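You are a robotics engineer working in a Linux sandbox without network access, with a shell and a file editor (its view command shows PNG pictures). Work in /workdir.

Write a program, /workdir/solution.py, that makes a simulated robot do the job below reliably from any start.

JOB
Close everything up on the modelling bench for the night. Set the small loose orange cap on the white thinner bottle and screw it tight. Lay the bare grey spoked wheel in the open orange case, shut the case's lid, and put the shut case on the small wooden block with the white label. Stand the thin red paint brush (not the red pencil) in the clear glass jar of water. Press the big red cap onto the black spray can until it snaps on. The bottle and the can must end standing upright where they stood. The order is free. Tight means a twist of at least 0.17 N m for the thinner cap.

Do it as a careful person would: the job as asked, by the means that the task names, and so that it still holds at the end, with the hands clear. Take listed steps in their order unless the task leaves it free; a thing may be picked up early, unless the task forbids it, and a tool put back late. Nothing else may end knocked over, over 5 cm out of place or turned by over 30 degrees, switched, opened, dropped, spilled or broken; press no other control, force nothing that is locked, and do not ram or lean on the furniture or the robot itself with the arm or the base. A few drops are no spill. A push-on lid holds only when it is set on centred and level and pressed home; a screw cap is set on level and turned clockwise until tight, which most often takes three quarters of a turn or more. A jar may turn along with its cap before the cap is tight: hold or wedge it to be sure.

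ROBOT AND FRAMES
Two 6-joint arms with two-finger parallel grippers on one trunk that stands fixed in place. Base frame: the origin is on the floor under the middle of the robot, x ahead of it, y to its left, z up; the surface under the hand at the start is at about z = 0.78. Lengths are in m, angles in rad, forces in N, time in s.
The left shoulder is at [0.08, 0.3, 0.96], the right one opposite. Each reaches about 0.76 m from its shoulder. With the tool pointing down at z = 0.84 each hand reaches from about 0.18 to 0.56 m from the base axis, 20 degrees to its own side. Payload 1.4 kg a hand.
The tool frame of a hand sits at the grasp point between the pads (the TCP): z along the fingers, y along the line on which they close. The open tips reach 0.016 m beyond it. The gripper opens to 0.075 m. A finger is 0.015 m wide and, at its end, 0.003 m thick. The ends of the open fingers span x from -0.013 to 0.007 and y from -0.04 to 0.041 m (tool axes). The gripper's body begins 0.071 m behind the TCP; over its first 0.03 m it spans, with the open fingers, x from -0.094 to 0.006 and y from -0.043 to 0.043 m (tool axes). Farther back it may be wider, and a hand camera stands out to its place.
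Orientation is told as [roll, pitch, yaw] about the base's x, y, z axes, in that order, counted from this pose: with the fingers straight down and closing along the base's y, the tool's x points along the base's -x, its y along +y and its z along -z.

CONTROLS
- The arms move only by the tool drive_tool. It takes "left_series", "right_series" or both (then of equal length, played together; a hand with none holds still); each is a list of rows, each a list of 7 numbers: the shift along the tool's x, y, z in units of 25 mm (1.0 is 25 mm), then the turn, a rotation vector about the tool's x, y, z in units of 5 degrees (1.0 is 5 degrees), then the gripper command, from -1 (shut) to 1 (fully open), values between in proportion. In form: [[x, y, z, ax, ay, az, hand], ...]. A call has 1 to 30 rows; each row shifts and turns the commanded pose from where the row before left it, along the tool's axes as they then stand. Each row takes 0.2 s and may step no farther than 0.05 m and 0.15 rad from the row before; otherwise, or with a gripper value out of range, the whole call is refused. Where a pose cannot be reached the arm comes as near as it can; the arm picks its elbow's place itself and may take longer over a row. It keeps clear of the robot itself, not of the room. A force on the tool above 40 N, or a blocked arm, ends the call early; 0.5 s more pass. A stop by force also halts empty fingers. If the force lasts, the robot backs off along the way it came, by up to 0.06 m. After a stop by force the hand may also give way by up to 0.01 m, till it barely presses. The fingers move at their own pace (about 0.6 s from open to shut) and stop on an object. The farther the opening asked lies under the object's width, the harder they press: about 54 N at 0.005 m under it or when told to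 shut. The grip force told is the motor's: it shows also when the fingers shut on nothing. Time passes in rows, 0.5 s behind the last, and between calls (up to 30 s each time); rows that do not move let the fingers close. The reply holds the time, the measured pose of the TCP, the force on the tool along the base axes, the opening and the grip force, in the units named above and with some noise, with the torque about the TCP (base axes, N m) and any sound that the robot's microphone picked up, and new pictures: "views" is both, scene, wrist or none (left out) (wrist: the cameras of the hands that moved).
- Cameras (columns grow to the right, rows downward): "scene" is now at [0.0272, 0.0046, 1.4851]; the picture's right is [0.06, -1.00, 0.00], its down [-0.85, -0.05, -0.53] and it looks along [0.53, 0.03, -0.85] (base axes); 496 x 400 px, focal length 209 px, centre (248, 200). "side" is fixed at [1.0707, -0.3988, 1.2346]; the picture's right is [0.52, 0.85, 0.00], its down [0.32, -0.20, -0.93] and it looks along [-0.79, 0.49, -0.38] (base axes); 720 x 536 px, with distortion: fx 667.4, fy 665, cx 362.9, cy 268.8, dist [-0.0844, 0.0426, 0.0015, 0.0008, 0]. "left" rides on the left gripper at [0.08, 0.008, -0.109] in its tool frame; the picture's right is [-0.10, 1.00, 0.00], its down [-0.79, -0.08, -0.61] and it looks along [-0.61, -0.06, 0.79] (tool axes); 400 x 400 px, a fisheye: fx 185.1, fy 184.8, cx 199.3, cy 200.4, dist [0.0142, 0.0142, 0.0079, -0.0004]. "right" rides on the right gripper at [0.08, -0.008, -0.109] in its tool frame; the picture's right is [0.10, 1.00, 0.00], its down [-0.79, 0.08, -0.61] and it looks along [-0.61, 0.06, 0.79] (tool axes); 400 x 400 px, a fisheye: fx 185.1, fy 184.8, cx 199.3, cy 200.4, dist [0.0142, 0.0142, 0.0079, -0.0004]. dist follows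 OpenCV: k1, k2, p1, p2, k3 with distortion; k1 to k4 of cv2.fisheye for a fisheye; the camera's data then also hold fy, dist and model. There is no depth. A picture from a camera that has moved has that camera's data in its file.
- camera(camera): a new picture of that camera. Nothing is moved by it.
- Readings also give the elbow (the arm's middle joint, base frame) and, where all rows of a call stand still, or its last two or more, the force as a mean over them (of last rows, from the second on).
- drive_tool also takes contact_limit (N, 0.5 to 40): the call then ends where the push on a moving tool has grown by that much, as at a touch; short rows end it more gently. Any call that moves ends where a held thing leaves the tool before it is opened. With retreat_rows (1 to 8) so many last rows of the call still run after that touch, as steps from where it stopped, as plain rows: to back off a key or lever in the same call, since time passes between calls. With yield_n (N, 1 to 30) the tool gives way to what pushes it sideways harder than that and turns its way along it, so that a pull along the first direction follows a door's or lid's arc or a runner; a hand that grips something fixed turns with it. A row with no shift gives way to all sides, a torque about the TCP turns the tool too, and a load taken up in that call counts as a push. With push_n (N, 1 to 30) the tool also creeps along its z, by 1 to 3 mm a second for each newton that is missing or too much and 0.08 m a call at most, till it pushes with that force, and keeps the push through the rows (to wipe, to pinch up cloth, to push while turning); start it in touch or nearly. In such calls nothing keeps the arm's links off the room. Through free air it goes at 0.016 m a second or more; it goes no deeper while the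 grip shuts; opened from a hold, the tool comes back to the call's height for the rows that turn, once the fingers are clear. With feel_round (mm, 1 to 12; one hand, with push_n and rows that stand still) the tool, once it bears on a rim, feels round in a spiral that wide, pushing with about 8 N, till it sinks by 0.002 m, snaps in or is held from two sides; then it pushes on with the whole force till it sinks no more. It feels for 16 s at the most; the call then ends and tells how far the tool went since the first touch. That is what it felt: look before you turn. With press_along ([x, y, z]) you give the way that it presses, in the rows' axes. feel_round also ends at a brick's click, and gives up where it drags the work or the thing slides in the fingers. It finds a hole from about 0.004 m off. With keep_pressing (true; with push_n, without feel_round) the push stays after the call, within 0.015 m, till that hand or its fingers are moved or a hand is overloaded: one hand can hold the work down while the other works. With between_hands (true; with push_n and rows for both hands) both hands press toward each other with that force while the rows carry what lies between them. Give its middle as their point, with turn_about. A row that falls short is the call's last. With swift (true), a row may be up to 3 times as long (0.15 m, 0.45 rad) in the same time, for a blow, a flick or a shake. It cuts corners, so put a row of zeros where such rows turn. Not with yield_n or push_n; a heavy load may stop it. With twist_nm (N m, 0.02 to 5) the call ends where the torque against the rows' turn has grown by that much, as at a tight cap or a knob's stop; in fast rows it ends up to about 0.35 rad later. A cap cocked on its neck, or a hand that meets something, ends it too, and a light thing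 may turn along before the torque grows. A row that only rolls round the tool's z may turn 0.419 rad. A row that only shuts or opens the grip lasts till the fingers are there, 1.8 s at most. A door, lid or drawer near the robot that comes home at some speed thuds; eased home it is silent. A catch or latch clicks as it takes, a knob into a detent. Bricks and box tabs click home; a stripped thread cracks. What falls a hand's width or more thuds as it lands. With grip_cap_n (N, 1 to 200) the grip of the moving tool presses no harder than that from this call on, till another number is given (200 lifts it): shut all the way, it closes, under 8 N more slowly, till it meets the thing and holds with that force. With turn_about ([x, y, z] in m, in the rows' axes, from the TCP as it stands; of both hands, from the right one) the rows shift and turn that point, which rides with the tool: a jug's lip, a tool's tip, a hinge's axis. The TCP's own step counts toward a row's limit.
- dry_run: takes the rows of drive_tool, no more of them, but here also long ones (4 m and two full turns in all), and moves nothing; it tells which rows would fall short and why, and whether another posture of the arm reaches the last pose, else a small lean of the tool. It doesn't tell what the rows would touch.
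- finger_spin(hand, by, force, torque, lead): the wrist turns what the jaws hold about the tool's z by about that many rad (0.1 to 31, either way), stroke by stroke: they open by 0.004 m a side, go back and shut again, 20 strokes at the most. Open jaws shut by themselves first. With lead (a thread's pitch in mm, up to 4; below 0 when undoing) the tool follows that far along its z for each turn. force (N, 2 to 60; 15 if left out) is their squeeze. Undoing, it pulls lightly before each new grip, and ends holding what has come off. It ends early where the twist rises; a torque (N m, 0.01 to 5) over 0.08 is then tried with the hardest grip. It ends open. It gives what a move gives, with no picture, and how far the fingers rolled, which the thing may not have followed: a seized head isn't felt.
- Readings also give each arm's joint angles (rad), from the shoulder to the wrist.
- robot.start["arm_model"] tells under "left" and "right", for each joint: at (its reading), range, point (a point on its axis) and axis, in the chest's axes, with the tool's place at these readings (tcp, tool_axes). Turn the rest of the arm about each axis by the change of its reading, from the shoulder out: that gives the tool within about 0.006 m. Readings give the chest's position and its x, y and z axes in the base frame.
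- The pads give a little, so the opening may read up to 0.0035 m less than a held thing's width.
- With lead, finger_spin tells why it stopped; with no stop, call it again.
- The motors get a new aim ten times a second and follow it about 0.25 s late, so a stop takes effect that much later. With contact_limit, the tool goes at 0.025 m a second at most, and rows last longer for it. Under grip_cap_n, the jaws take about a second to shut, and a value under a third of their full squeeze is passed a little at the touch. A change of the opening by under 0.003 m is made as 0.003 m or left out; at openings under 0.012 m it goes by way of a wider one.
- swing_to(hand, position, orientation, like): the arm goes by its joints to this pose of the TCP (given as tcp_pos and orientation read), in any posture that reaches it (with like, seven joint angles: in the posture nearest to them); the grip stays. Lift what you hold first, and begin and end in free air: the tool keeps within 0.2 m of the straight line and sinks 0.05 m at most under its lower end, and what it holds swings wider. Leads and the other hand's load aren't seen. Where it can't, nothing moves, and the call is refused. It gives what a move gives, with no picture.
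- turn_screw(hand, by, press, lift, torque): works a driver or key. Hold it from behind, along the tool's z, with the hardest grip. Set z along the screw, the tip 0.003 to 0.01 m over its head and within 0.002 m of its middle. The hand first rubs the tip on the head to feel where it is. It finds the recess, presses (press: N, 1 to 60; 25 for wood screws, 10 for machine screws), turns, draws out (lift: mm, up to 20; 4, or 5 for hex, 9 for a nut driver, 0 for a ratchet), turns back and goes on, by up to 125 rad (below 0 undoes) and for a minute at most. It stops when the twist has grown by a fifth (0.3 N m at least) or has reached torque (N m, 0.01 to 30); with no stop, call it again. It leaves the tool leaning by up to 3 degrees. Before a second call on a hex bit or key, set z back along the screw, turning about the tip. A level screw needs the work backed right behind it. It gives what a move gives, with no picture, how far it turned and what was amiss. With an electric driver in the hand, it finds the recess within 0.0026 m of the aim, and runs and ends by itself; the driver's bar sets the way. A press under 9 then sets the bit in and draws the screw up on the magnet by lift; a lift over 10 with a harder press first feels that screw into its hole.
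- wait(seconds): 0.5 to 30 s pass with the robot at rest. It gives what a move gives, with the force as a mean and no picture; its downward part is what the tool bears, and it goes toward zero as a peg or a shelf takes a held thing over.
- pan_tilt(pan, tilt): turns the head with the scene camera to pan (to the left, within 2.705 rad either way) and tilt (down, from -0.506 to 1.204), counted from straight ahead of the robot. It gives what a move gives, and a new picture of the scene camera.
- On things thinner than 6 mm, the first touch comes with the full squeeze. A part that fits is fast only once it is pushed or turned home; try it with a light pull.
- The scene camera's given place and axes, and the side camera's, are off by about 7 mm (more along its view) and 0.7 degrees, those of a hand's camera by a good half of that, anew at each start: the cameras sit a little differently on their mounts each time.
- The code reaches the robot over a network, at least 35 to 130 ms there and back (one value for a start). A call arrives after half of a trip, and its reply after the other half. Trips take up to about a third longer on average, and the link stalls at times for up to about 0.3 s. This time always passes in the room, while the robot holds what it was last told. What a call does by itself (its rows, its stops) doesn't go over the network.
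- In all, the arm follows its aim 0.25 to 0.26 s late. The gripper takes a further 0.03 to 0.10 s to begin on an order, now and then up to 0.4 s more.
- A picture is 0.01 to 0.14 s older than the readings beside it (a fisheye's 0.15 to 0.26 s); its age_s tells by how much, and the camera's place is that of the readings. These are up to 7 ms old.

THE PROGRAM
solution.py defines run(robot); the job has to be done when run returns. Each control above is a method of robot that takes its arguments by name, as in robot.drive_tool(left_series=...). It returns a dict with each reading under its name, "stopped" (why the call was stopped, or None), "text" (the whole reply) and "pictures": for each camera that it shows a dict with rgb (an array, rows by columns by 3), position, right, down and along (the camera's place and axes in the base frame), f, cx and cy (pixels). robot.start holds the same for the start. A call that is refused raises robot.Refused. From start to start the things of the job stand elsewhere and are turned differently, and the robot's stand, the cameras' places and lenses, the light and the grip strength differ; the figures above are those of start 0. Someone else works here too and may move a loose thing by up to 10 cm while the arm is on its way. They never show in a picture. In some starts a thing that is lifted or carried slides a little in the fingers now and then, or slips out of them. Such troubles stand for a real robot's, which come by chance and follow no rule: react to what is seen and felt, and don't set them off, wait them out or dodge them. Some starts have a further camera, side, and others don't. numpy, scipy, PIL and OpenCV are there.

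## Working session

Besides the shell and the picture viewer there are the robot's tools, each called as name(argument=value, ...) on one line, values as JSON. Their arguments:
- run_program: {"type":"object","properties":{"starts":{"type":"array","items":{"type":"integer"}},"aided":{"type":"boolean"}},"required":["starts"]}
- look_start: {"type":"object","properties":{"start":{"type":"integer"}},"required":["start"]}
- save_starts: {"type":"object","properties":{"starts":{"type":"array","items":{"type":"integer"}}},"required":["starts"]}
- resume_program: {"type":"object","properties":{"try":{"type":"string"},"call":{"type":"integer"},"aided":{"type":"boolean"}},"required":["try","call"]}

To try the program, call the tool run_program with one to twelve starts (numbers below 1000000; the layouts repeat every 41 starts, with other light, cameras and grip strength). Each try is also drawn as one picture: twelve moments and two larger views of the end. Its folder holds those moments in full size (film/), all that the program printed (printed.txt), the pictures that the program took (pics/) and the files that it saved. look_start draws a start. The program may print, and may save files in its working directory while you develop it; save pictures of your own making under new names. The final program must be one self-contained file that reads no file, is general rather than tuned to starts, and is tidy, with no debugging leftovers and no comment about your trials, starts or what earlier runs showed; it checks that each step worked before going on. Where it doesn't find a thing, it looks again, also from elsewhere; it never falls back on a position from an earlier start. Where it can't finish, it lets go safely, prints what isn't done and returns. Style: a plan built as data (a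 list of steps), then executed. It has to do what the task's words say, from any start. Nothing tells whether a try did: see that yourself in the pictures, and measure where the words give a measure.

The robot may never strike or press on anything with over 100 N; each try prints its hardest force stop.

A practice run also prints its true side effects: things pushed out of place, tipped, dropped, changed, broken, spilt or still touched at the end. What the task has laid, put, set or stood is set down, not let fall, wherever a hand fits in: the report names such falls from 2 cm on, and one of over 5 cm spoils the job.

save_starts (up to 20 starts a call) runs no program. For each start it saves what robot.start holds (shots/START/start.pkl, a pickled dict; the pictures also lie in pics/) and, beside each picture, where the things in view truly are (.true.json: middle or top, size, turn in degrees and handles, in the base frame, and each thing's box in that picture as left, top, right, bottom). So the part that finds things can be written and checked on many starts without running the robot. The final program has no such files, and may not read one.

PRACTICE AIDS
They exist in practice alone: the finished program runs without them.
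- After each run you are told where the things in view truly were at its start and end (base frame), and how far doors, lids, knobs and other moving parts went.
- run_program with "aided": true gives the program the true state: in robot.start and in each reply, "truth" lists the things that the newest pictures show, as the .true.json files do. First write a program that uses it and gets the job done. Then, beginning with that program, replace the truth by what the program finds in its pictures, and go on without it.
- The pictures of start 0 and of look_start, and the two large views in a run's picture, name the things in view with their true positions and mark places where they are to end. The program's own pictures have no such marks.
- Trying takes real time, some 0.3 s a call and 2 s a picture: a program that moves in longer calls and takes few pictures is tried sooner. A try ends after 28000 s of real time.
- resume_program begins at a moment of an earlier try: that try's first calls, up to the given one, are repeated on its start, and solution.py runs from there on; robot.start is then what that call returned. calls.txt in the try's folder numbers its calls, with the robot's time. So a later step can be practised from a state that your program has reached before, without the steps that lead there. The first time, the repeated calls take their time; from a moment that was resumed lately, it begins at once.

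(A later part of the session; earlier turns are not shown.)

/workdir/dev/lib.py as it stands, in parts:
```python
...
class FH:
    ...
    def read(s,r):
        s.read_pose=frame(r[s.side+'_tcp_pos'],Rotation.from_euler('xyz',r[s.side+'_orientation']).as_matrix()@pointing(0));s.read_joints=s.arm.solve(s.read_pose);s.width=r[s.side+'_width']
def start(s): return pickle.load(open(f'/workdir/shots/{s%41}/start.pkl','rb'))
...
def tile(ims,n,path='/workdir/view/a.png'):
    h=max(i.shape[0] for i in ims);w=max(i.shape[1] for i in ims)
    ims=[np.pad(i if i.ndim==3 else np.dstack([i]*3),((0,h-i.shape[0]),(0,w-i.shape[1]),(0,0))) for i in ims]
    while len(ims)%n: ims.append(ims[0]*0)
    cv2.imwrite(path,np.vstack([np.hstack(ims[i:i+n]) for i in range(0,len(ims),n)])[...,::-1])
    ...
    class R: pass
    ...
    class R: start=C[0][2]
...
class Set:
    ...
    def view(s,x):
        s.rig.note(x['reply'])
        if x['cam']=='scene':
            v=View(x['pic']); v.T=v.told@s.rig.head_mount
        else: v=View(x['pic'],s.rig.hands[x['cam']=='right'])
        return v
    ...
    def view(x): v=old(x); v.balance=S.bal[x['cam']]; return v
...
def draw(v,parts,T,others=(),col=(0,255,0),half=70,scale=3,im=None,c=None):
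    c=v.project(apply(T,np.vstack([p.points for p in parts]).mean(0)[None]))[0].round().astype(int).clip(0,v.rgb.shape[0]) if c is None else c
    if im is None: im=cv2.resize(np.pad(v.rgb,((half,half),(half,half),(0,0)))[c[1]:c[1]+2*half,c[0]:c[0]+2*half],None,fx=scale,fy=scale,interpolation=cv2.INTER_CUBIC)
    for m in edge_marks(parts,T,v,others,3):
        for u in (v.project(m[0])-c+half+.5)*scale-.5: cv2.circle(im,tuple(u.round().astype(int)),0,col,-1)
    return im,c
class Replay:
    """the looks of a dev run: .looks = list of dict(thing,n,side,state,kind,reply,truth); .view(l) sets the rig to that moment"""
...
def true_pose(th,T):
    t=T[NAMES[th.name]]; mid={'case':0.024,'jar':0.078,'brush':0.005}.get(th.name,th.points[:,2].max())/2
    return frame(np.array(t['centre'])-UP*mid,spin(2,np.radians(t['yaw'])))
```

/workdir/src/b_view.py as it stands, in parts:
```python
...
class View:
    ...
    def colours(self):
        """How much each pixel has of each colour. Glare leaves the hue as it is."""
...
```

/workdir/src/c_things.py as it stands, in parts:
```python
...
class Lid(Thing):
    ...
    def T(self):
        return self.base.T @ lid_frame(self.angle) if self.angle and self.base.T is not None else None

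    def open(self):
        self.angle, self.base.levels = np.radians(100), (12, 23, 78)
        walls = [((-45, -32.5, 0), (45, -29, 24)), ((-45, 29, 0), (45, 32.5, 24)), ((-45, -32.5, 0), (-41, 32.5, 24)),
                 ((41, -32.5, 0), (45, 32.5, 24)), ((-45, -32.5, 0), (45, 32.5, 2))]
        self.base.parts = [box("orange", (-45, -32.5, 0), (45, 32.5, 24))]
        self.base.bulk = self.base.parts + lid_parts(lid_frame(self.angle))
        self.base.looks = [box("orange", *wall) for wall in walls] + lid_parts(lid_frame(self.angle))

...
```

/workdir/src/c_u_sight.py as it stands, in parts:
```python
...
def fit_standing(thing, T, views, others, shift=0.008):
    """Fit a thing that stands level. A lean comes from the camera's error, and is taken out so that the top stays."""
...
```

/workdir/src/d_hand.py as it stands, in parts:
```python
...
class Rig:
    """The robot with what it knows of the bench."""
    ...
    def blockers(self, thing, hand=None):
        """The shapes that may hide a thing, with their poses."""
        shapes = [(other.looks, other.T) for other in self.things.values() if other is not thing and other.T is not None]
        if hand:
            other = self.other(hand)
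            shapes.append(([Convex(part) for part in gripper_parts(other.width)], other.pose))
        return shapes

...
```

```bash
cd /workdir && cat dev/t31.py; cat src/c_u_sight.py; grep -h "held red cap" -B1 runs/031_start*/log.txt | grep -o "w[0-9.]* g[0-9]*" | sort | uniq -c | sort -k2 | head -40
```

```text
exec(open('/workdir/dev/lib.py').read())
# t31 run thing [first count step]: draw the looks at a thing
R=Replay(sys.argv[1]); name=sys.argv[2]; a,n,st=map(int,sys.argv[3:6]) if len(sys.argv)>3 else (0,8,1)
L=[l for l in R.looks if l['thing']==name][a::st][:n]; ims=[]
for l in L:
    v=R.view(l); rig=R.rig; th=rig.things[name]; before=th.T
    try: rig.follow_load(v.hand,v) if l['kind']=='follow_load' else rig.follow(th,v)
    except Trouble as e: print(e)
    oth=rig.blockers(th,v.hand)
    im,c=draw(v,th.looks,before,oth,(0,0,255),half=100,scale=2)
    im,c=draw(v,th.looks,th.T,oth,(0,255,0),half=100,scale=2,im=im,c=c)
    cv2.putText(im,'#%d'%l['n'],(4,16),0,.5,(255,255,0)); ims.append(im)
tile(ims,4)


# ---------------------------------------------------------------- fitting shapes to pictures

OPPONENTS = np.array([[1 / 3, 2, 0], [1 / 3, -2, 1.2], [1 / 3, 0, -1.2]], np.float32)     # brightness, red-green, green-blue


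def hidden(eye, points, things):
    """Whether any of the things, given as (parts, pose), lies between the eye and each point."""
    result = np.zeros(len(points), bool)
    rays = unit(points - eye)
    for parts, T in things:
        local_eye, local = (eye - T[:3, 3]) @ T[:3, :3], (points - T[:3, 3]) @ T[:3, :3]
        for part in parts:
            low, high = part.points.min(0), part.points.max(0)
            miss = np.linalg.norm(np.cross(rays, apply(T, (low + high)[None] / 2) - eye), axis=-1)
            near = ~result & (miss < np.linalg.norm(high - low) / 2)
            if part.colour != "olive" and near.any():
                result[near] = part.hides(local_eye, local[near])
    return result


def edge_marks(parts, T, view, others, reach):
    """Marks on the edges that a view should show: their places, the way across them (one pixel long), their weights,
    and how much the picture looks like that edge at each pixel along that way."""
    eye, steps, marks = (view.eye - T[:3, 3]) @ T[:3, :3], np.arange(-reach - 4, reach + 5), []
    for part in parts:
        place, along, first, second = part.edges
        facing = [((eye - place) * normal).sum(1) > 0 for normal in (first, second)]
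        shown = np.flatnonzero((facing[0] != facing[1]) | facing[0] & ((first * second).sum(1) < 0.7))
        rim, ray = (facing[0] != facing[1])[shown], place[shown] - eye
        pixel = np.linalg.norm(ray, axis=1, keepdims=True) / view.focal[0]
        across = np.cross(along[shown], unit(ray))
        weight = np.linalg.norm(across, axis=1) / pixel[:, 0]
        across = pixel * unit(across) * np.sign((across * (first + second)[shown]).sum(1))[:, None] @ T[:3, :3].T
        place = apply(T, place[shown])
        pixels = view.project(place[:, None] + steps[:, None] * across[:, None])
        free = view.sees(pixels)
        seen = free[:, reach + 2:reach + 7].all(1) & ~hidden(view.eye, place, [(parts, T), *others])
        if not seen.any():
            continue
        place, across, weight, rim, pixels, free = (a[seen] for a in (place, across, weight, rim, pixels, free))
        line = view.sample(view.smooth, pixels)
        change, ratio = (np.linalg.norm((tones[:, 5:-3] - tones[:, 3:-5]) @ OPPONENTS, axis=-1) for tones in (line, np.log(line + 4)))
        peak, ratio = (cv2.dilate(values, np.ones((1, 5), np.uint8)) for values in (change, ratio))
        likeness = (change / (peak + 1e-6)) ** 2 * ratio ** 2 / (ratio ** 2 + 0.1 ** 2)
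        rim &= ~hidden(view.eye, view.eye + 2 * (place + 2 * across - view.eye), [(parts, T)])
        if part.colour in view.colours:
            colour = cv2.blur(view.sample(view.colours[part.colour], pixels), (3, 1))
            inner, outer = colour[:, 2:-6], colour[:, 6:-2]
            likeness *= np.where(rim[:, None], 0.35 + 0.25 * inner + 0.4 * ramp(inner - outer, 0, 0.5) - 0.3 * ramp(outer - inner, 0, 0.5), 0.35 + 0.35 * inner)
        valid = free[:, 5:-3] & free[:, 3:-5]
        likeness = np.where(valid, likeness, 0.2)
        marks.append((place, across, np.minimum(weight, 4) * np.where(rim, 1, 0.5), likeness))
    return marks


def near(A, B):
    distance, angle = gap(A, B)
    return distance < 0.015 and angle < 0.15


def moved(T, step):
    """A pose shifted and turned about its own origin, along the base's axes."""
    return frame(T[:3, 3] + step[:3], rot(step[3:]) @ T[:3, :3])


class Fit:
    """The pose near a guess at which a shape's edges lie best on those of some pictures.
    The guess may be off by freedom @ (some numbers of about one)."""

    def __init__(self, parts, guess, freedom, views, others=()):
        self.T, self.support, self.length = guess, 0.0, 0.0
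        nearest = min(np.linalg.norm(view.eye - guess[:3, 3]) for view in views)
        reach = int(np.clip(2.5 * np.abs(freedom[:3]).max() * 185 / nearest, 6, 30))
        amounts = np.zeros(freedom.shape[1])
        for stage, reach in enumerate((reach, 6, 5)):
            marks = [mark for view in views for mark in edge_marks(parts, self.T, view, others, reach)]
            if not marks:
                return
            place, across, weight, likeness = map(np.concatenate, zip(*marks))
            slopes = np.c_[across, np.cross(place - self.T[:3, 3], across)] @ freedom / (across ** 2).sum(1)[:, None]
            self.length = weight.sum()
            weight = weight / self.length * min(self.length / 5, 40)
            step = self.search(slopes, weight, likeness) if stage == 0 else np.zeros_like(amounts)
            offsets = np.arange(-reach, reach + 1)
            for width in (2.0, 1.5, 1.2, 1.0, 1.0):
                nearness = np.exp(-0.5 * ((offsets - (slopes @ step)[:, None]) / width) ** 2)
                pull = likeness ** 2 * nearness
                aims, trust = pull @ offsets / (pull.sum(1) + 1e-9), 4 * weight * pull.sum(1) / (pull.sum(1) + 0.25)
                step = np.linalg.solve((slopes.T * trust) @ slopes + np.eye(len(step)), slopes.T @ (trust * aims) - amounts)
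            amounts = amounts + step
            self.T = moved(guess, freedom @ amounts)
        self.support = np.average((likeness * np.sqrt(nearness)).max(1), weights=weight)

    @property
    def worth(self):
        return self.support * min(self.length / 60, 1)

    @staticmethod
    def search(slopes, weight, likeness):
        """The best of many random steps."""
        chance = np.random.default_rng(0)
        reach, every = likeness.shape[1] // 2, slice(None, None, len(weight) // 400 + 1)
        table = np.pad(cv2.GaussianBlur(likeness[every].astype(np.float32), (7, 1), 1.2), ((0, 0), (1, 1)), constant_values=0.1)
        steps = 1.1 * chance.normal(size=(1200, slopes.shape[1]))
        for spread in (0.25, 0.1, None):
            columns = np.clip((steps @ slopes[every].T).round().astype(int) + reach + 1, 0, 2 * reach + 2)
            scores = 60 * table[np.arange(len(table)), columns] @ weight[every] / weight[every].sum() - 0.5 * (steps ** 2).sum(1)
            best = steps[np.argsort(-scores)[:12]]
            if spread:
                steps = np.vstack([best, np.repeat(best, 30, axis=0) + spread * chance.normal(size=(360, slopes.shape[1]))])
        return best[0]


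def fit_standing(thing, T, views, others, shift=0.008):
    """Fit a thing that stands level. A lean comes from the camera's error, and is taken out so that the top stays."""
    def level(T, height):
        yaw = np.arctan2(T[1, 0], T[0, 0])
        return frame(T[:3, 3] + height * (T[:3, 2] - UP), spin(2, yaw))

    guess, rise = level(T, 0), 0.0018
    if abs(guess[2, 3] - BENCH) < 0.008:
        guess[2, 3], rise = BENCH, 0.0018 if thing.name == "jar" else 0.001
    fit = Fit(thing.looks, guess, np.diag([shift, shift, rise, 0.01, 0.01, 0 if thing.round else 0.08]), views, others)
    fit.T = level(fit.T, thing.points[:, 2].max())
    if thing.name == "brush" and len(views) > 1:
        girths = red_girths(fit.T, views, others)
        fit.support += min(np.interp(girths.min(), [0.2, 0.45], [-0.25, 0.1]), np.interp(girths[0], [1.25, 1.55], [0.1, -0.25]))
    return fit


def red_girths(T, views, others):
    """How much red lies across each quarter of a handle. A brush is red all along and tapers, a pencil is thick to its end."""
    points = apply(T, np.array([(x, y, 2.5) for x in range(-72, 52, 4) for y in range(-15, 16)]) / 1000).reshape(31, 31, 3)
    sums, total = 1e-3, 1e-3
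    for view in views:
        pixels, ray = view.project(points), (view.eye - T[:3, 3]) @ T[:3, :3]
        tones = view.sample(view.smooth, pixels) + 1
        red = np.log(tones[..., 0] / tones[..., 1])
        girth = (red[:, 6:-6] - np.median(np.c_[red[:, :6], red[:, -6:]], axis=1, keepdims=True)).sum(1) * ray[2] / np.hypot(*ray[1:])
        weight = (view.sees(pixels).all(1) & ~hidden(view.eye, points[:, 15], others)) / (ray @ ray) ** 2
        sums, total = sums + weight * girth, total + weight
    return np.array([np.median(part) for part in np.array_split(sums / total, 4)])


# ---------------------------------------------------------------- finding things

CELL = 0.003
AREA = np.array([[0.17, -0.49], [0.82, 0.55]])


class Overlay:
    """What some pictures show together at any height over a part of the bench, past the things that are known."""

    def __init__(self, views, known, middle=None, reach=0.0):
        area = AREA if middle is None else middle[:2] + np.array([[-1], [1]]) * (reach + 0.05)
        self.views, self.known, self.maps, self.free = views, known, {}, [view.free.copy() for view in views]
        for view, free in zip(views, self.free):
            for thing in known:
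                for part in thing.bulk:
                    outline = cv2.convexHull(view.project(apply(thing.T, part.points)).round().astype(np.int32))
                    cv2.fillConvexPoly(free, outline, 0)
                    cv2.polylines(free, [outline], True, 0, 3)
        self.grid = np.stack(np.meshgrid(*[np.arange(a, b, CELL) for a, b in area.T], [BENCH], indexing="ij"), -1)[:, :, 0]

    def layer(self, height):
        """The mean of each colour, and of the squared slopes of the brightness, over the views."""
        if height not in self.maps:
            points, sums, total = self.grid + UP * height, 0, 0
            for view, free in zip(self.views, self.free):
                pixels = view.project(points)
                weight = (view.sample(free, pixels, cv2.INTER_NEAREST) / (((points - view.eye) ** 2).sum(-1) + 0.04)).astype(np.float32)
                grey = np.log(view.sample(view.smooth, pixels).sum(-1) + 10)
                dx, dy = np.gradient(grey)
                size = dx * dx + dy * dy + 0.03 ** 2
                layers = [view.sample(image, pixels) for image in view.colours.values()] + [(dx * dx - dy * dy) / size, 2 * dx * dy / size]
                sums, total = sums + np.array(layers) * weight, total + weight
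            self.maps[height] = dict(zip([*self.views[0].colours, "xx", "xy"], sums / (total + 0.5)))
        return self.maps[height]

    def response(self, thing, yaw):
        """How well a thing fits at each place: edges along its outline, and its colour inside but not around it."""
        half = int((max(np.linalg.norm(part.points[:, :2], axis=1).max() for part in thing.bulk) + 0.016) / CELL)
        x, y = np.mgrid[-half:half + 1, -half:half + 1] * CELL
        score = 0
        for height in np.array(thing.levels) / 1000:
            gaps = np.array([part.distance(np.stack([x, y, 0 * x + height], -1) @ spin(2, yaw)) for part in thing.bulk])
            whole, around = ramp(gaps.min(0), 0.002, -0.001), (gaps.min(0) > 0.004) & (gaps.min(0) < 0.015)
            dx, dy = np.gradient(cv2.GaussianBlur(whole, (0, 0), 0.7))
            size = (dx * dx + dy * dy).sum()
            kernels = {"xx": (dx * dx - dy * dy) / size, "xy": 2 * dx * dy / size} if thing.name != "brush" else {}
            for colour in {part.colour for part in thing.bulk}:
                inside = ramp(gaps[[part.colour == colour for part in thing.bulk]].min(0), 0.002, -0.001)
                kernels[colour] = (inside - 0.8 * around * inside.sum() / around.sum()) / whole.sum()
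            score = score + sum(cv2.filter2D(self.layer(height)[key], -1, kernel, borderType=cv2.BORDER_CONSTANT)
                                for key, kernel in kernels.items())
        return score / len(thing.levels)

    def find(self, thing, others):
        """The best fit of a thing on the bench, from the likeliest places and from where it was."""
        yaws = np.radians([0] if thing.round else np.arange(0, 360, 4 if thing.name == "brush" else 10))
        scores = np.array([self.response(thing, yaw) for yaw in yaws])
        for other in self.known:
            scores[:, other.distance(self.grid + UP * 0.01) < 0] -= 1
        guesses, left = [], scores.copy()
        for _ in range(12 if thing.name == "brush" else 5):
            k, i, j = np.unravel_index(left.argmax(), left.shape)
            guesses.append(frame(self.grid[i, j], spin(2, yaws[k])))
            left[:, max(i - 12, 0):i + 13, max(j - 12, 0):j + 13] -= 0.02
            left[np.abs(wrap(yaws - yaws[k])) < 0.4, max(i - 6, 0):i + 7, max(j - 6, 0):j + 7] = -9

        def merit(fit):
            i, j = np.clip(((fit.T[:2, 3] - self.grid[0, 0, :2]) / CELL).round().astype(int), 1, np.array(scores.shape[1:]) - 2)
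            turn = np.abs(wrap(yaws - np.arctan2(fit.T[1, 0], fit.T[0, 0])))
            stayed = thing.T is not None and near(fit.T, thing.T)
            return scores[turn <= turn.min() + 0.08, i - 1:i + 2, j - 1:j + 2].max() + fit.worth + 0.06 * stayed

        return max((fit_standing(thing, T, self.views, others, 0.006) for T in guesses + [thing.T] * (thing.T is not None)), key=merit)
```

```bash
cd /workdir && cat dev/lib.py | head -150; python3 dev/t31.py 031_start83 can 0 6 1
```

```text
import os;os.environ['OPENBLAS_NUM_THREADS']='1'
import sys,pickle,glob,time,json
src=''.join(open(f).read() for f in sorted(glob.glob('/workdir/src/[a-e]_*.py')))
exec(compile(src,'SRC','exec'))
def log(*a,**k): pass
np.set_printoptions(precision=2,suppress=True,linewidth=200)
class FH:
    def __init__(s,start,side):
        s.side=side;s.arm=Arm(start,side);s.zero=np.zeros(6);s.mount=np.eye(4);s.base=np.zeros(3);s.read(start);s.rest=s.read_joints
    def read(s,r):
        s.read_pose=frame(r[s.side+'_tcp_pos'],Rotation.from_euler('xyz',r[s.side+'_orientation']).as_matrix()@pointing(0));s.read_joints=s.arm.solve(s.read_pose);s.width=r[s.side+'_width']
def start(s): return pickle.load(open(f'/workdir/shots/{s%41}/start.pkl','rb'))
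def truth(s):
    T={}
    for f in glob.glob(f'/workdir/shots/{s%41}/pics/*.true.json'):
        for t in json.load(open(f))['things']: T[t['name']]=t
    return T
def tile(ims,n,path='/workdir/view/a.png'):
    h=max(i.shape[0] for i in ims);w=max(i.shape[1] for i in ims)
    ims=[np.pad(i if i.ndim==3 else np.dstack([i]*3),((0,h-i.shape[0]),(0,w-i.shape[1]),(0,0))) for i in ims]
    while len(ims)%n: ims.append(ims[0]*0)
    cv2.imwrite(path,np.vstack([np.hstack(ims[i:i+n]) for i in range(0,len(ims),n)])[...,::-1])
def ortho(v,z,x0,x1,y0,y1,res):
    X,Y=np.meshgrid(np.arange(x1,x0,-res),np.arange(y1,y0,-res),indexing='ij')
    uv=v.project(np.stack([X,Y,np.full_like(X,z)],-1))
    return v.sample(v.rgb,uv),v.sees(uv)
def ring(c,r,z,n=60):
    a=np.linspace(0,2*np.pi,n);return np.c_[c[0]+r*np.cos(a),c[1]+r*np.sin(a),np.full(n,z)]
NAMES = {'bottle': 'thinner bottle', 'orange cap': 'thinner cap', 'can': 'spray can', 'red cap': 'lid', 'wheel': 'grey spoked wheel', 'case': 'orange parts case', 'block': 'wooden display base', 'jar': 'rinsing jar', 'brush': 'red paint brush'}
def tpose(t): return frame([t['centre'][0], t['centre'][1], t['foot_top_z'][0]], spin(2, np.radians(t['yaw'])))
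def fake_rig(s):
    class R: pass
    R.start=start(s); rig=Rig(R); T=truth(s)
    for n in NAMES: rig.things[n].T=tpose(T[NAMES[n]]) if NAMES[n] in T else None
    if rig.things['orange cap'].T is None: rig.things['orange cap'].T=frame([0.46,-0.22,BENCH] if s==18 else [0.5,-0.27,BENCH])
    for h in rig.hands: h.read_joints=h.aim=h.parking
    rig.front=min(t.place[0] for t in rig.things.values() if t.T is not None)
    return rig
def calls(path):
    out=[]
    with open(path+'/calls.pkl','rb') as f:
        while True:
            try: out.append(pickle.load(f))
            except EOFError: return out
def make_set(run):
    """views of a logged aided run with the truth at their time: (survey views, looks)"""
    import re
    s=int(re.search(r'start(\d+)',run).group(1)); C=calls('/workdir/runs/'+run); c=pickle.load(open(f'/workdir/dev/x/cal{s}.pkl','rb'))
    class R: start=C[0][2]
    rig=Rig(R); rig.head_mount=c['head']
    for h in rig.hands: h.zero,h.base,h.mount=c[h.side]
    T={}; out=[]
    for i,(name,k,r,tag) in enumerate(C):
        for t in r.get('truth') or []: T[t['name']]=t
        if 'left_tcp_pos' in r and 'left_force' in r: rig.note(r)
        if i==0 or name=='camera': continue
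        for cam,p in r.get('pictures',{}).items():
            if cam=='side': continue
            out.append(dict(i=i,tag=tag,cam=cam,pic=p,truth=dict(T),reply={a:b for a,b in r.items() if a not in ('pictures','truth','text')}))
    st={a:b for a,b in C[0][2].items() if a not in ('pictures',)}
    pickle.dump(dict(start=st,cal=c,shots=out),open(f'/workdir/dev/x/set_{run}.pkl','wb'))
class Set:
    def __init__(s,run):
        d=pickle.load(open(f'/workdir/dev/x/set_{run}.pkl','rb')); s.shots=d['shots']; c=d['cal']; s.run=run
        class R: start=d['start']
        s.rig=rig=Rig(R); rig.head_mount=c['head']
        for h in rig.hands: h.zero,h.base,h.mount=c[h.side]
        s.survey=[x for x in s.shots if x['tag']=='survey']; s.truth=s.survey[-1]['truth']
    def view(s,x):
        s.rig.note(x['reply'])
        if x['cam']=='scene':
            v=View(x['pic']); v.T=v.told@s.rig.head_mount
        else: v=View(x['pic'],s.rig.hands[x['cam']=='right'])
        return v
SETS=sorted(f[len('/workdir/dev/x/set_'):-4] for f in glob.glob('/workdir/dev/x/set_*.pkl'))
def set_truth(rig,T,held=None):
    """put the rig's things where the truth has them (level things only; others None)"""
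    for n in NAMES:
        t=T.get(NAMES[n]); th=rig.things[n]
        if n=='case':
            shut=T['parts case lid']['now']<5
            if shut == bool(rig.things['lid'].angle): rig.things['lid'].shut() if shut else rig.things['lid'].open()
        if t is None: th.T=None; continue
        mid={'case':0.024,'jar':0.078,'brush':0.005}.get(n,th.points[:,2].max())/2
        th.T=frame(np.array(t['centre'])-UP*mid,spin(2,np.radians(t['yaw']))) if t.get('tilt',0)<6 else None
    if not rig.things['lid'].angle: rig.things['wheel'].T=None
def balance_set(S):
    V=[(x['cam'],S.view(x)) for x in S.survey]
    S.bal={c:white_balance([v for k,v in V if k==c]) for c in ('left','right','scene')}
    for c,v in V: v.balance=S.bal[c]
    old=S.view
    def view(x): v=old(x); v.balance=S.bal[x['cam']]; return v
    S.view=view; return [v for c,v in V]
def others_of(rig,th): return [(t.looks,t.T) for t in rig.things.values() if t is not th and t.T is not None]
def draw(v,parts,T,others=(),col=(0,255,0),half=70,scale=3,im=None,c=None):
    c=v.project(apply(T,np.vstack([p.points for p in parts]).mean(0)[None]))[0].round().astype(int).clip(0,v.rgb.shape[0]) if c is None else c
    if im is None: im=cv2.resize(np.pad(v.rgb,((half,half),(half,half),(0,0)))[c[1]:c[1]+2*half,c[0]:c[0]+2*half],None,fx=scale,fy=scale,interpolation=cv2.INTER_CUBIC)
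    for m in edge_marks(parts,T,v,others,3):
        for u in (v.project(m[0])-c+half+.5)*scale-.5: cv2.circle(im,tuple(u.round().astype(int)),0,col,-1)
    return im,c
class Replay:
    """the looks of a dev run: .looks = list of dict(thing,n,side,state,kind,reply,truth); .view(l) sets the rig to that moment"""
    def __init__(s,run):
        s.run=run; C=calls('/workdir/runs/'+run); c=pickle.load(open(f'/workdir/runs/{run}/cal.pkl','rb'))
        class R: start=C[0][2]
        s.rig=rig=Rig(R); rig.head_mount=c['head']; rig.head_balance=c['head_balance']
        for h in rig.hands: h.zero,h.base,h.mount,h.balance=c[h.side]
        T={}; s.looks=[]; s.pics=[]; n=-1
        for name,k,r,tag in C:
            if name=='follow': s.looks.append(dict(k,state=r,kind=tag,reply=last,truth=dict(T))); continue
            n+=1
            for t in r.get('truth') or []: T[t['name']]=t
            last=r
            if n: s.pics+=[dict(n=n,side=cam,reply=r,truth=dict(T),tag=tag) for cam in r.get('pictures',{}) if cam!='side']
    def view(s,l):
        rig=s.rig
        for h in rig.hands: h.load=None
        rig.note(l['reply']); st=l.get('state')
        if st:
            rig.things['lid'].open() if st['lid'] else rig.things['lid'].shut()
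            for n,(T,b) in st['things'].items():
                if n!='lid': rig.things[n].T=T; rig.things[n].base=rig.things[b] if b else None
            for h,x in zip(rig.hands,st['hands']):
                if x: h.load,h.hold,h.first_hold=rig.things[x[0]],x[1],x[2]
        if l['side']=='scene':
            v=View(l['reply']['pictures']['scene']); v.T=v.told@rig.head_mount; v.balance=rig.head_balance; return v
        return View(l['reply']['pictures'][l['side']],rig.hands[l['side']=='right'])
def true_pose(th,T):
    t=T[NAMES[th.name]]; mid={'case':0.024,'jar':0.078,'brush':0.005}.get(th.name,th.points[:,2].max())/2
    return frame(np.array(t['centre'])-UP*mid,spin(2,np.radians(t['yaw'])))
```

View /workdir/view/a.png

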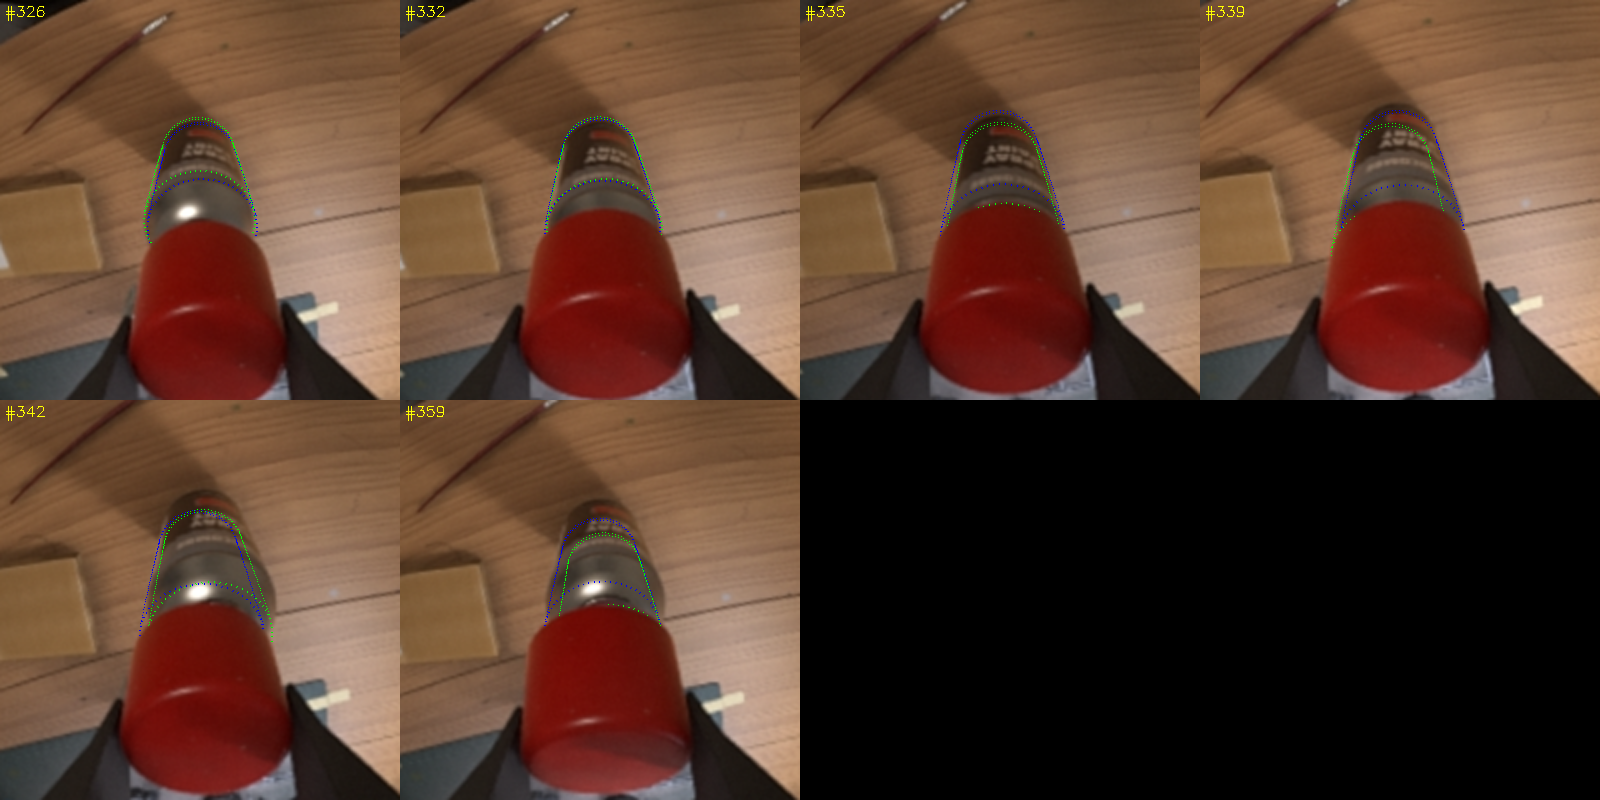

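```bash
cd /workdir && for r in runs/031_start*; do echo $r $(sed -n '/press the red cap/,/stand the brush/p' $r/log.txt | grep "=  can" | sed 's/.*can e//; s/tilt[^ ]* sup//' | head -7 | tr -d '\n') W $(sed -n '/press the red cap/,/stand the brush/p' $r/log.txt | grep -o "w[56][0-9.]* g" | uniq | tr -d '\ng' | cut -c1-60); done
```

```text
runs/031_start101 [-2 0 0] 0.54/442 [-2 0 1] 0.54/429 [-1 1 1] 0.54/436 [-1 0 1] 0.56/422 W w59.5 w65.3
runs/031_start111 [1 1 0] 0.59/428 [1 1 0] 0.57/420 [2 2 1] 0.57/401 W w58.8 w61.2 w64.2
runs/031_start118 [-1 1 1] 0.46/322 [0 1 1] 0.43/324 [-1 1 1] 0.42/328 W w59.5 w59.2 w58.8 w61.9 w64.4
runs/031_start129 [-1 -1 1] 0.46/435 [-1 -1 1] 0.43/437 [-1 -1 2] 0.44/433 W w60.3 w60.1 w59.9 w64.5 w65.2
runs/031_start72 [ 0 -2 0] 0.47/458 [1 0 0] 0.47/435 [ 1 -2 0] 0.47/432 [ 0 -2 0] 0.48/431 [1 0 0] 0.47/418 [1 0 0] 0.47/419 W w60.2 w59.8 w59.5 w59.8 w64.0 w65.0 w65.3
runs/031_start74 [-3 0 1] 0.47/446 [-2 -1 1] 0.47/434 [-2 -1 0] 0.46/417 W w60.0 w59.4 w61.5 w64.7
runs/031_start80 [ 1 -1 0] 0.54/434 [1 0 0] 0.56/420 [ 1 -1 -1] 0.55/410 W w60.2 w59.7 w59.1 w61.3 w64.3 w64.5
runs/031_start83 [-7 1 -1] 0.36/323 [-7 2 -1] 0.33/301 0.33/301 [ 3 0 -1] 0.27/226 0.27/315 moved 10[11 -8 1] 0.37/215 moved 12[12 -4 1] 0.35/317 [25 -3 1] 0.50/203 moved 14[28 -5 1] 0.41/337 W w59.7 w59.3 w63.2 w64.4 w64.7 w64.4 w58.5
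runs/031_start86 [-3 -2 0] 0.47/500 [-3 0 0] 0.47/481 [-3 0 0] 0.47/481 [-3 0 0] 0.47/448 W w60.6 w59.9 w59.7 w64.8 w65.2
runs/031_start87 [-1 -1 1] 0.51/433 [ 0 -1 0] 0.53/425 [-1 -1 1] 0.52/420 W w60.2 w59.8 w62.1 w65.3
runs/031_start89 [-2 -1 1] 0.44/498 [-3 -1 0] 0.46/484 [-2 -1 0] 0.48/470 W w59.2 w58.9 w58.8 w60.0 w64.2 w64.3
runs/031_start97 [ 0 -2 1] 0.52/427 [ 0 -1 0] 0.51/423 [0 0 1] 0.50/408 W w59.1 w58.9 w61.6 w64.4
```

```bash
cd /workdir && ls runs | awk -F_ '{print $1}' | uniq -c | tail -10; du -sh runs; cat src/b_view.py | sed -n 1,110p; cat > dev/t70.py <<'E'
exec(open('/workdir/dev/lib.py').read())
# collect the looks at the can (cap in hand) of all runs into one pickle
out=[]
for run in sorted(os.listdir('/workdir/runs')):
    if run[:3]<'024' or not os.path.exists(f'/workdir/runs/{run}/cal.pkl'): continue
    try: R=Replay(run)
    except Exception as e: print(run,e); continue
    L=[l for l in R.looks if l['thing']=='can' and l['truth']['spray can'].get('tilt',0)<2][:6]
    for l in L:
        l['reply']={k:v for k,v in l['reply'].items() if k not in ('truth','text')}
    c=pickle.load(open(f'/workdir/runs/{run}/cal.pkl','rb'))
    st={k:v for k,v in R.rig.robot.start.items() if k not in ('pictures','truth','text')}
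    out.append((run,st,c,L))
pickle.dump(out,open('/workdir/dev/x/cans.pkl','wb')); print(len(out),sum(len(o[3]) for o in out))
E
timeout 560 python3 dev/t70.py
```

```text
      4 022
      2 023
      8 024
     12 025
     12 026
      1 027
      1 028
     12 029
     12 030
     12 031
6.4G	runs


# ---------------------------------------------------------------- pictures

def box_corners(low, high):
    return np.array([[x, y, z] for x in (low[0], high[0]) for y in (low[1], high[1]) for z in (low[2], high[2])])


def gripper_parts(width):
    """The gripper as convex pieces (their corners, in the tool frame)."""
    # Cuts through a finger: z, back x, front x, thickness.
    cuts = [(0.016, -0.008, 0.002, 0.003), (-0.010, -0.024, 0.005, 0.009),
            (-0.040, -0.055, 0.007, 0.021), (-0.060, -0.092, 0.008, 0.026), (-0.071, -0.092, 0.008, 0.026)]
    parts = [box_corners((-0.094, -0.045, -0.101), (0.006, 0.045, -0.062)),
             box_corners((-0.078, -0.033, -0.160), (-0.010, 0.033, -0.101))]
    for sign in (1, -1):
        rings = [[(x, sign * (width / 2 + t), z) for x in (back, front) for t in (0, thick)]
                 for z, back, front, thick in cuts]
        parts += [np.array(a + b) for a, b in zip(rings, rings[1:])]
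    return parts


def with_midpoints(corners, steps=4):
    i, j = np.triu_indices(len(corners), 1)
    s = np.linspace(0, 1, steps + 1)[:, None, None]
    return (corners[i] * s + corners[j] * (1 - s)).reshape(-1, 3)


def ramp(values, zero, one):
    return np.clip((values - zero) / (one - zero), 0, 1)


def white_balance(views):
    """Gains that give the bench's wood its usual colour in the pictures of one camera."""
    places = np.random.default_rng(0).uniform([0.24, -0.42, BENCH], [0.54, 0.42, BENCH], (1500, 3))
    pixels = [view.project(places) for view in views]
    wood = np.vstack([view.sample(view.rgb, p)[view.sees(p)] for view, p in zip(views, pixels)]) + 4.0
    return np.array([1.405, 1, 0.677]) / np.median(wood / wood[:, 1:2], axis=0)


class View:
    """One picture with its camera. T is the best knowledge of the camera's pose."""

    def __init__(self, picture, hand=None):
        self.balance = hand.balance if hand else np.ones(3)
        self.rgb = np.ascontiguousarray(picture["rgb"])
        self.focal = np.array([picture["f"], picture.get("fy", picture["f"])])
        self.centre = np.array([picture["cx"], picture["cy"]])
        self.dist = picture["dist"] if picture.get("model") == "fisheye" else None
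        axes = np.array([picture["right"], picture["down"], picture["along"]]).T
        self.told = frame(picture["position"], Rotation.from_matrix(axes).as_matrix())
        self.T = self.told
        self.hand = hand
        self.free = np.ones(self.rgb.shape[:2], np.uint8)
        if hand:
            self.joints, self.width = hand.read_joints, hand.width
            self.on_tool = inverse(hand.read_pose) @ self.told
            self.locate(hand.zero, hand.base, hand.mount)
            self.mask_gripper()

    def locate(self, zero, base, mount):
        self.tool = shifted(self.hand.arm.forward(self.joints + zero), base)
        self.T = self.tool @ self.on_tool @ mount

    def mask_gripper(self, margin=5):
        covered = (cv2.blur(self.rgb.max(-1), (3, 3)) < 6).astype(np.uint8)
        rows, columns = np.indices(covered.shape)
        covered &= np.hypot(columns - self.centre[0], rows - self.centre[1]) > 190
        covered |= np.hypot(columns - self.centre[0], rows - self.centre[1]) > 212
        for part in gripper_parts(self.width):
            outline = cv2.convexHull(self.project(apply(self.tool, with_midpoints(part))).round().astype(np.int32))
            cv2.fillConvexPoly(covered, outline, 1)
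        self.free = 1 - cv2.dilate(covered, np.ones((2 * margin + 1,) * 2, np.uint8))

    def smooth(self):
        return cv2.GaussianBlur(self.rgb.astype(np.float32), (0, 0), 0.65) + 4

    def colours(self):
        """How much each pixel has of each colour. Glare leaves the hue as it is."""
        red, green, blue = cv2.split(self.smooth * self.balance.astype(np.float32))
        depth, hue = (red - blue) / red, (green - blue) / np.maximum(red - blue, 1)
        vivid = ramp(depth, 0.15, 0.3)
        return {"orange": ramp((depth - 0.52) / 0.24 + (0.445 - hue) / 0.12, 0.45, 1.1) * ramp(hue, 0.15, 0.25) * vivid,
                "red": ramp(hue, 0.40, 0.15) * vivid,
                "grey": ramp(depth, 0.42, 0.22),
                "dull": ramp(depth, 0.48, 0.33) * ramp(depth, 0.0, 0.1),
                "olive": ramp(green * green / red / blue, 0.9, 1.12),
                "pale": ramp(hue, 0.455, 0.495) * ramp(hue, 0.62, 0.56) * vivid}

    @property
    def eye(self):
        return self.T[:3, 3]

    def project(self, points):
        c = (points - self.eye) @ self.T[:3, :3]
        if self.dist is None:
            return c[..., :2] / np.maximum(c[..., 2:], 1e-4) * self.focal + self.centre
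        r = np.hypot(c[..., 0], c[..., 1]) + 1e-12
        a = np.arctan2(r, c[..., 2])
        k, s = self.dist, np.minimum(a * a, 3.0)
        bent = a * (1 + s * (k[0] + s * (k[1] + s * (k[2] + s * k[3]))))
        return c[..., :2] * (bent / r)[..., None] * self.focal + self.centre

    def sample(self, image, pixels, method=cv2.INTER_LINEAR):
        """The image's values at any array of pixel places; zero outside."""
        flat = pixels.reshape(-1, 2).astype(np.float32)
        grid = np.pad(flat, ((0, -len(flat) % 1024), (0, 0))).reshape(-1, 1024, 2)
        values = cv2.remap(image, grid, None, method).reshape((-1,) + image.shape[2:])
68 250
```

```bash
cd /workdir && cat > dev/canlib.py <<'E'
exec(open('/workdir/dev/lib.py').read())
def can_looks():
    for run,st,c,L in pickle.load(open('/workdir/dev/x/cans.pkl','rb')):
        R=Replay.__new__(Replay)
        class X: start=st
        R.rig=rig=Rig(X)
        for h in rig.hands: h.zero,h.base,h.mount,h.balance=c[h.side]
        yield run,R,L
E
cat > dev/t71.py <<'E'
exec(open('/workdir/dev/canlib.py').read())
D=[];rows=[]
for run,R,L in can_looks():
    if not L: continue
    es=[]
    for i,l in enumerate(L):
        v=R.view(l); th=R.rig.things['can']; T=true_pose(th,l['truth'])
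        if i==0: a=th.place-T[:3,3]; first=T
        f=fit_standing(th,T,[v],R.rig.blockers(th,v.hand),0.003)
        es.append(np.r_[(f.T[:2,3]-T[:2,3])*1e3,f.support])
    es=np.array(es); m=np.median(es,0); d=np.linalg.norm(m[:2]-a[:2]*1e3); D.append(d)
    if d>4 or m[2]<0.42: print(run,'anchor',a[:2]*1e3,'fit',m,'d %.1f'%d,'spread',es[:,:2].std(0))
print(np.percentile(D,[50,75,90,97,100]))
E
timeout 560 python3 dev/t71.py
```

```text
024_start53 anchor [0.02 1.2 ] fit [0.14 0.72 0.4 ] d 0.5 spread [0.24 0.69]
024_start59 anchor [ 0.41 -1.79] fit [-0.15 -1.6   0.4 ] d 0.6 spread [0.23 0.56]
025_start42 anchor [-1.58  1.29] fit [-1.36  0.12  0.32] d 1.2 spread [3.33 1.66]
025_start50 anchor [-0.58  0.86] fit [-2.78  0.12  0.41] d 2.3 spread [0.08 0.35]
025_start51 anchor [-2.22  0.19] fit [-1.62  0.39  0.38] d 0.6 spread [0.91 0.89]
026_start51 anchor [-2.27  0.69] fit [-1.33  0.27  0.4 ] d 1.0 spread [0.48 1.1 ]
031_start83 anchor [-1.77  1.59] fit [-1.47  0.89  0.29] d 0.8 spread [1.55 0.53]
[1.19 1.64 2.06 2.56 2.69]
```

```bash
cd /workdir && cat > dev/t72.py <<'E'
exec(open('/workdir/dev/canlib.py').read())
ims=[]
for run,R,L in can_looks():
    if run not in ('024_start53','024_start59','025_start42','025_start51','031_start83','031_start101'): continue
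    l=L[min(2,len(L)-1)]; v=R.view(l); th=R.rig.things['can']; T=true_pose(th,l['truth'])
    im,c=draw(v,th.looks,T,R.rig.blockers(th,v.hand),half=65,scale=2)
    d=np.pad((v.colours['dull']*255).astype(np.uint8),65)[c[1]:c[1]+130,c[0]:c[0]+130]
    ims.append(np.vstack([im,np.dstack([cv2.resize(d,None,fx=2,fy=2)]*3)]))
tile(ims,6)
E
timeout 560 python3 dev/t72.py
```

```text
(no output)
```

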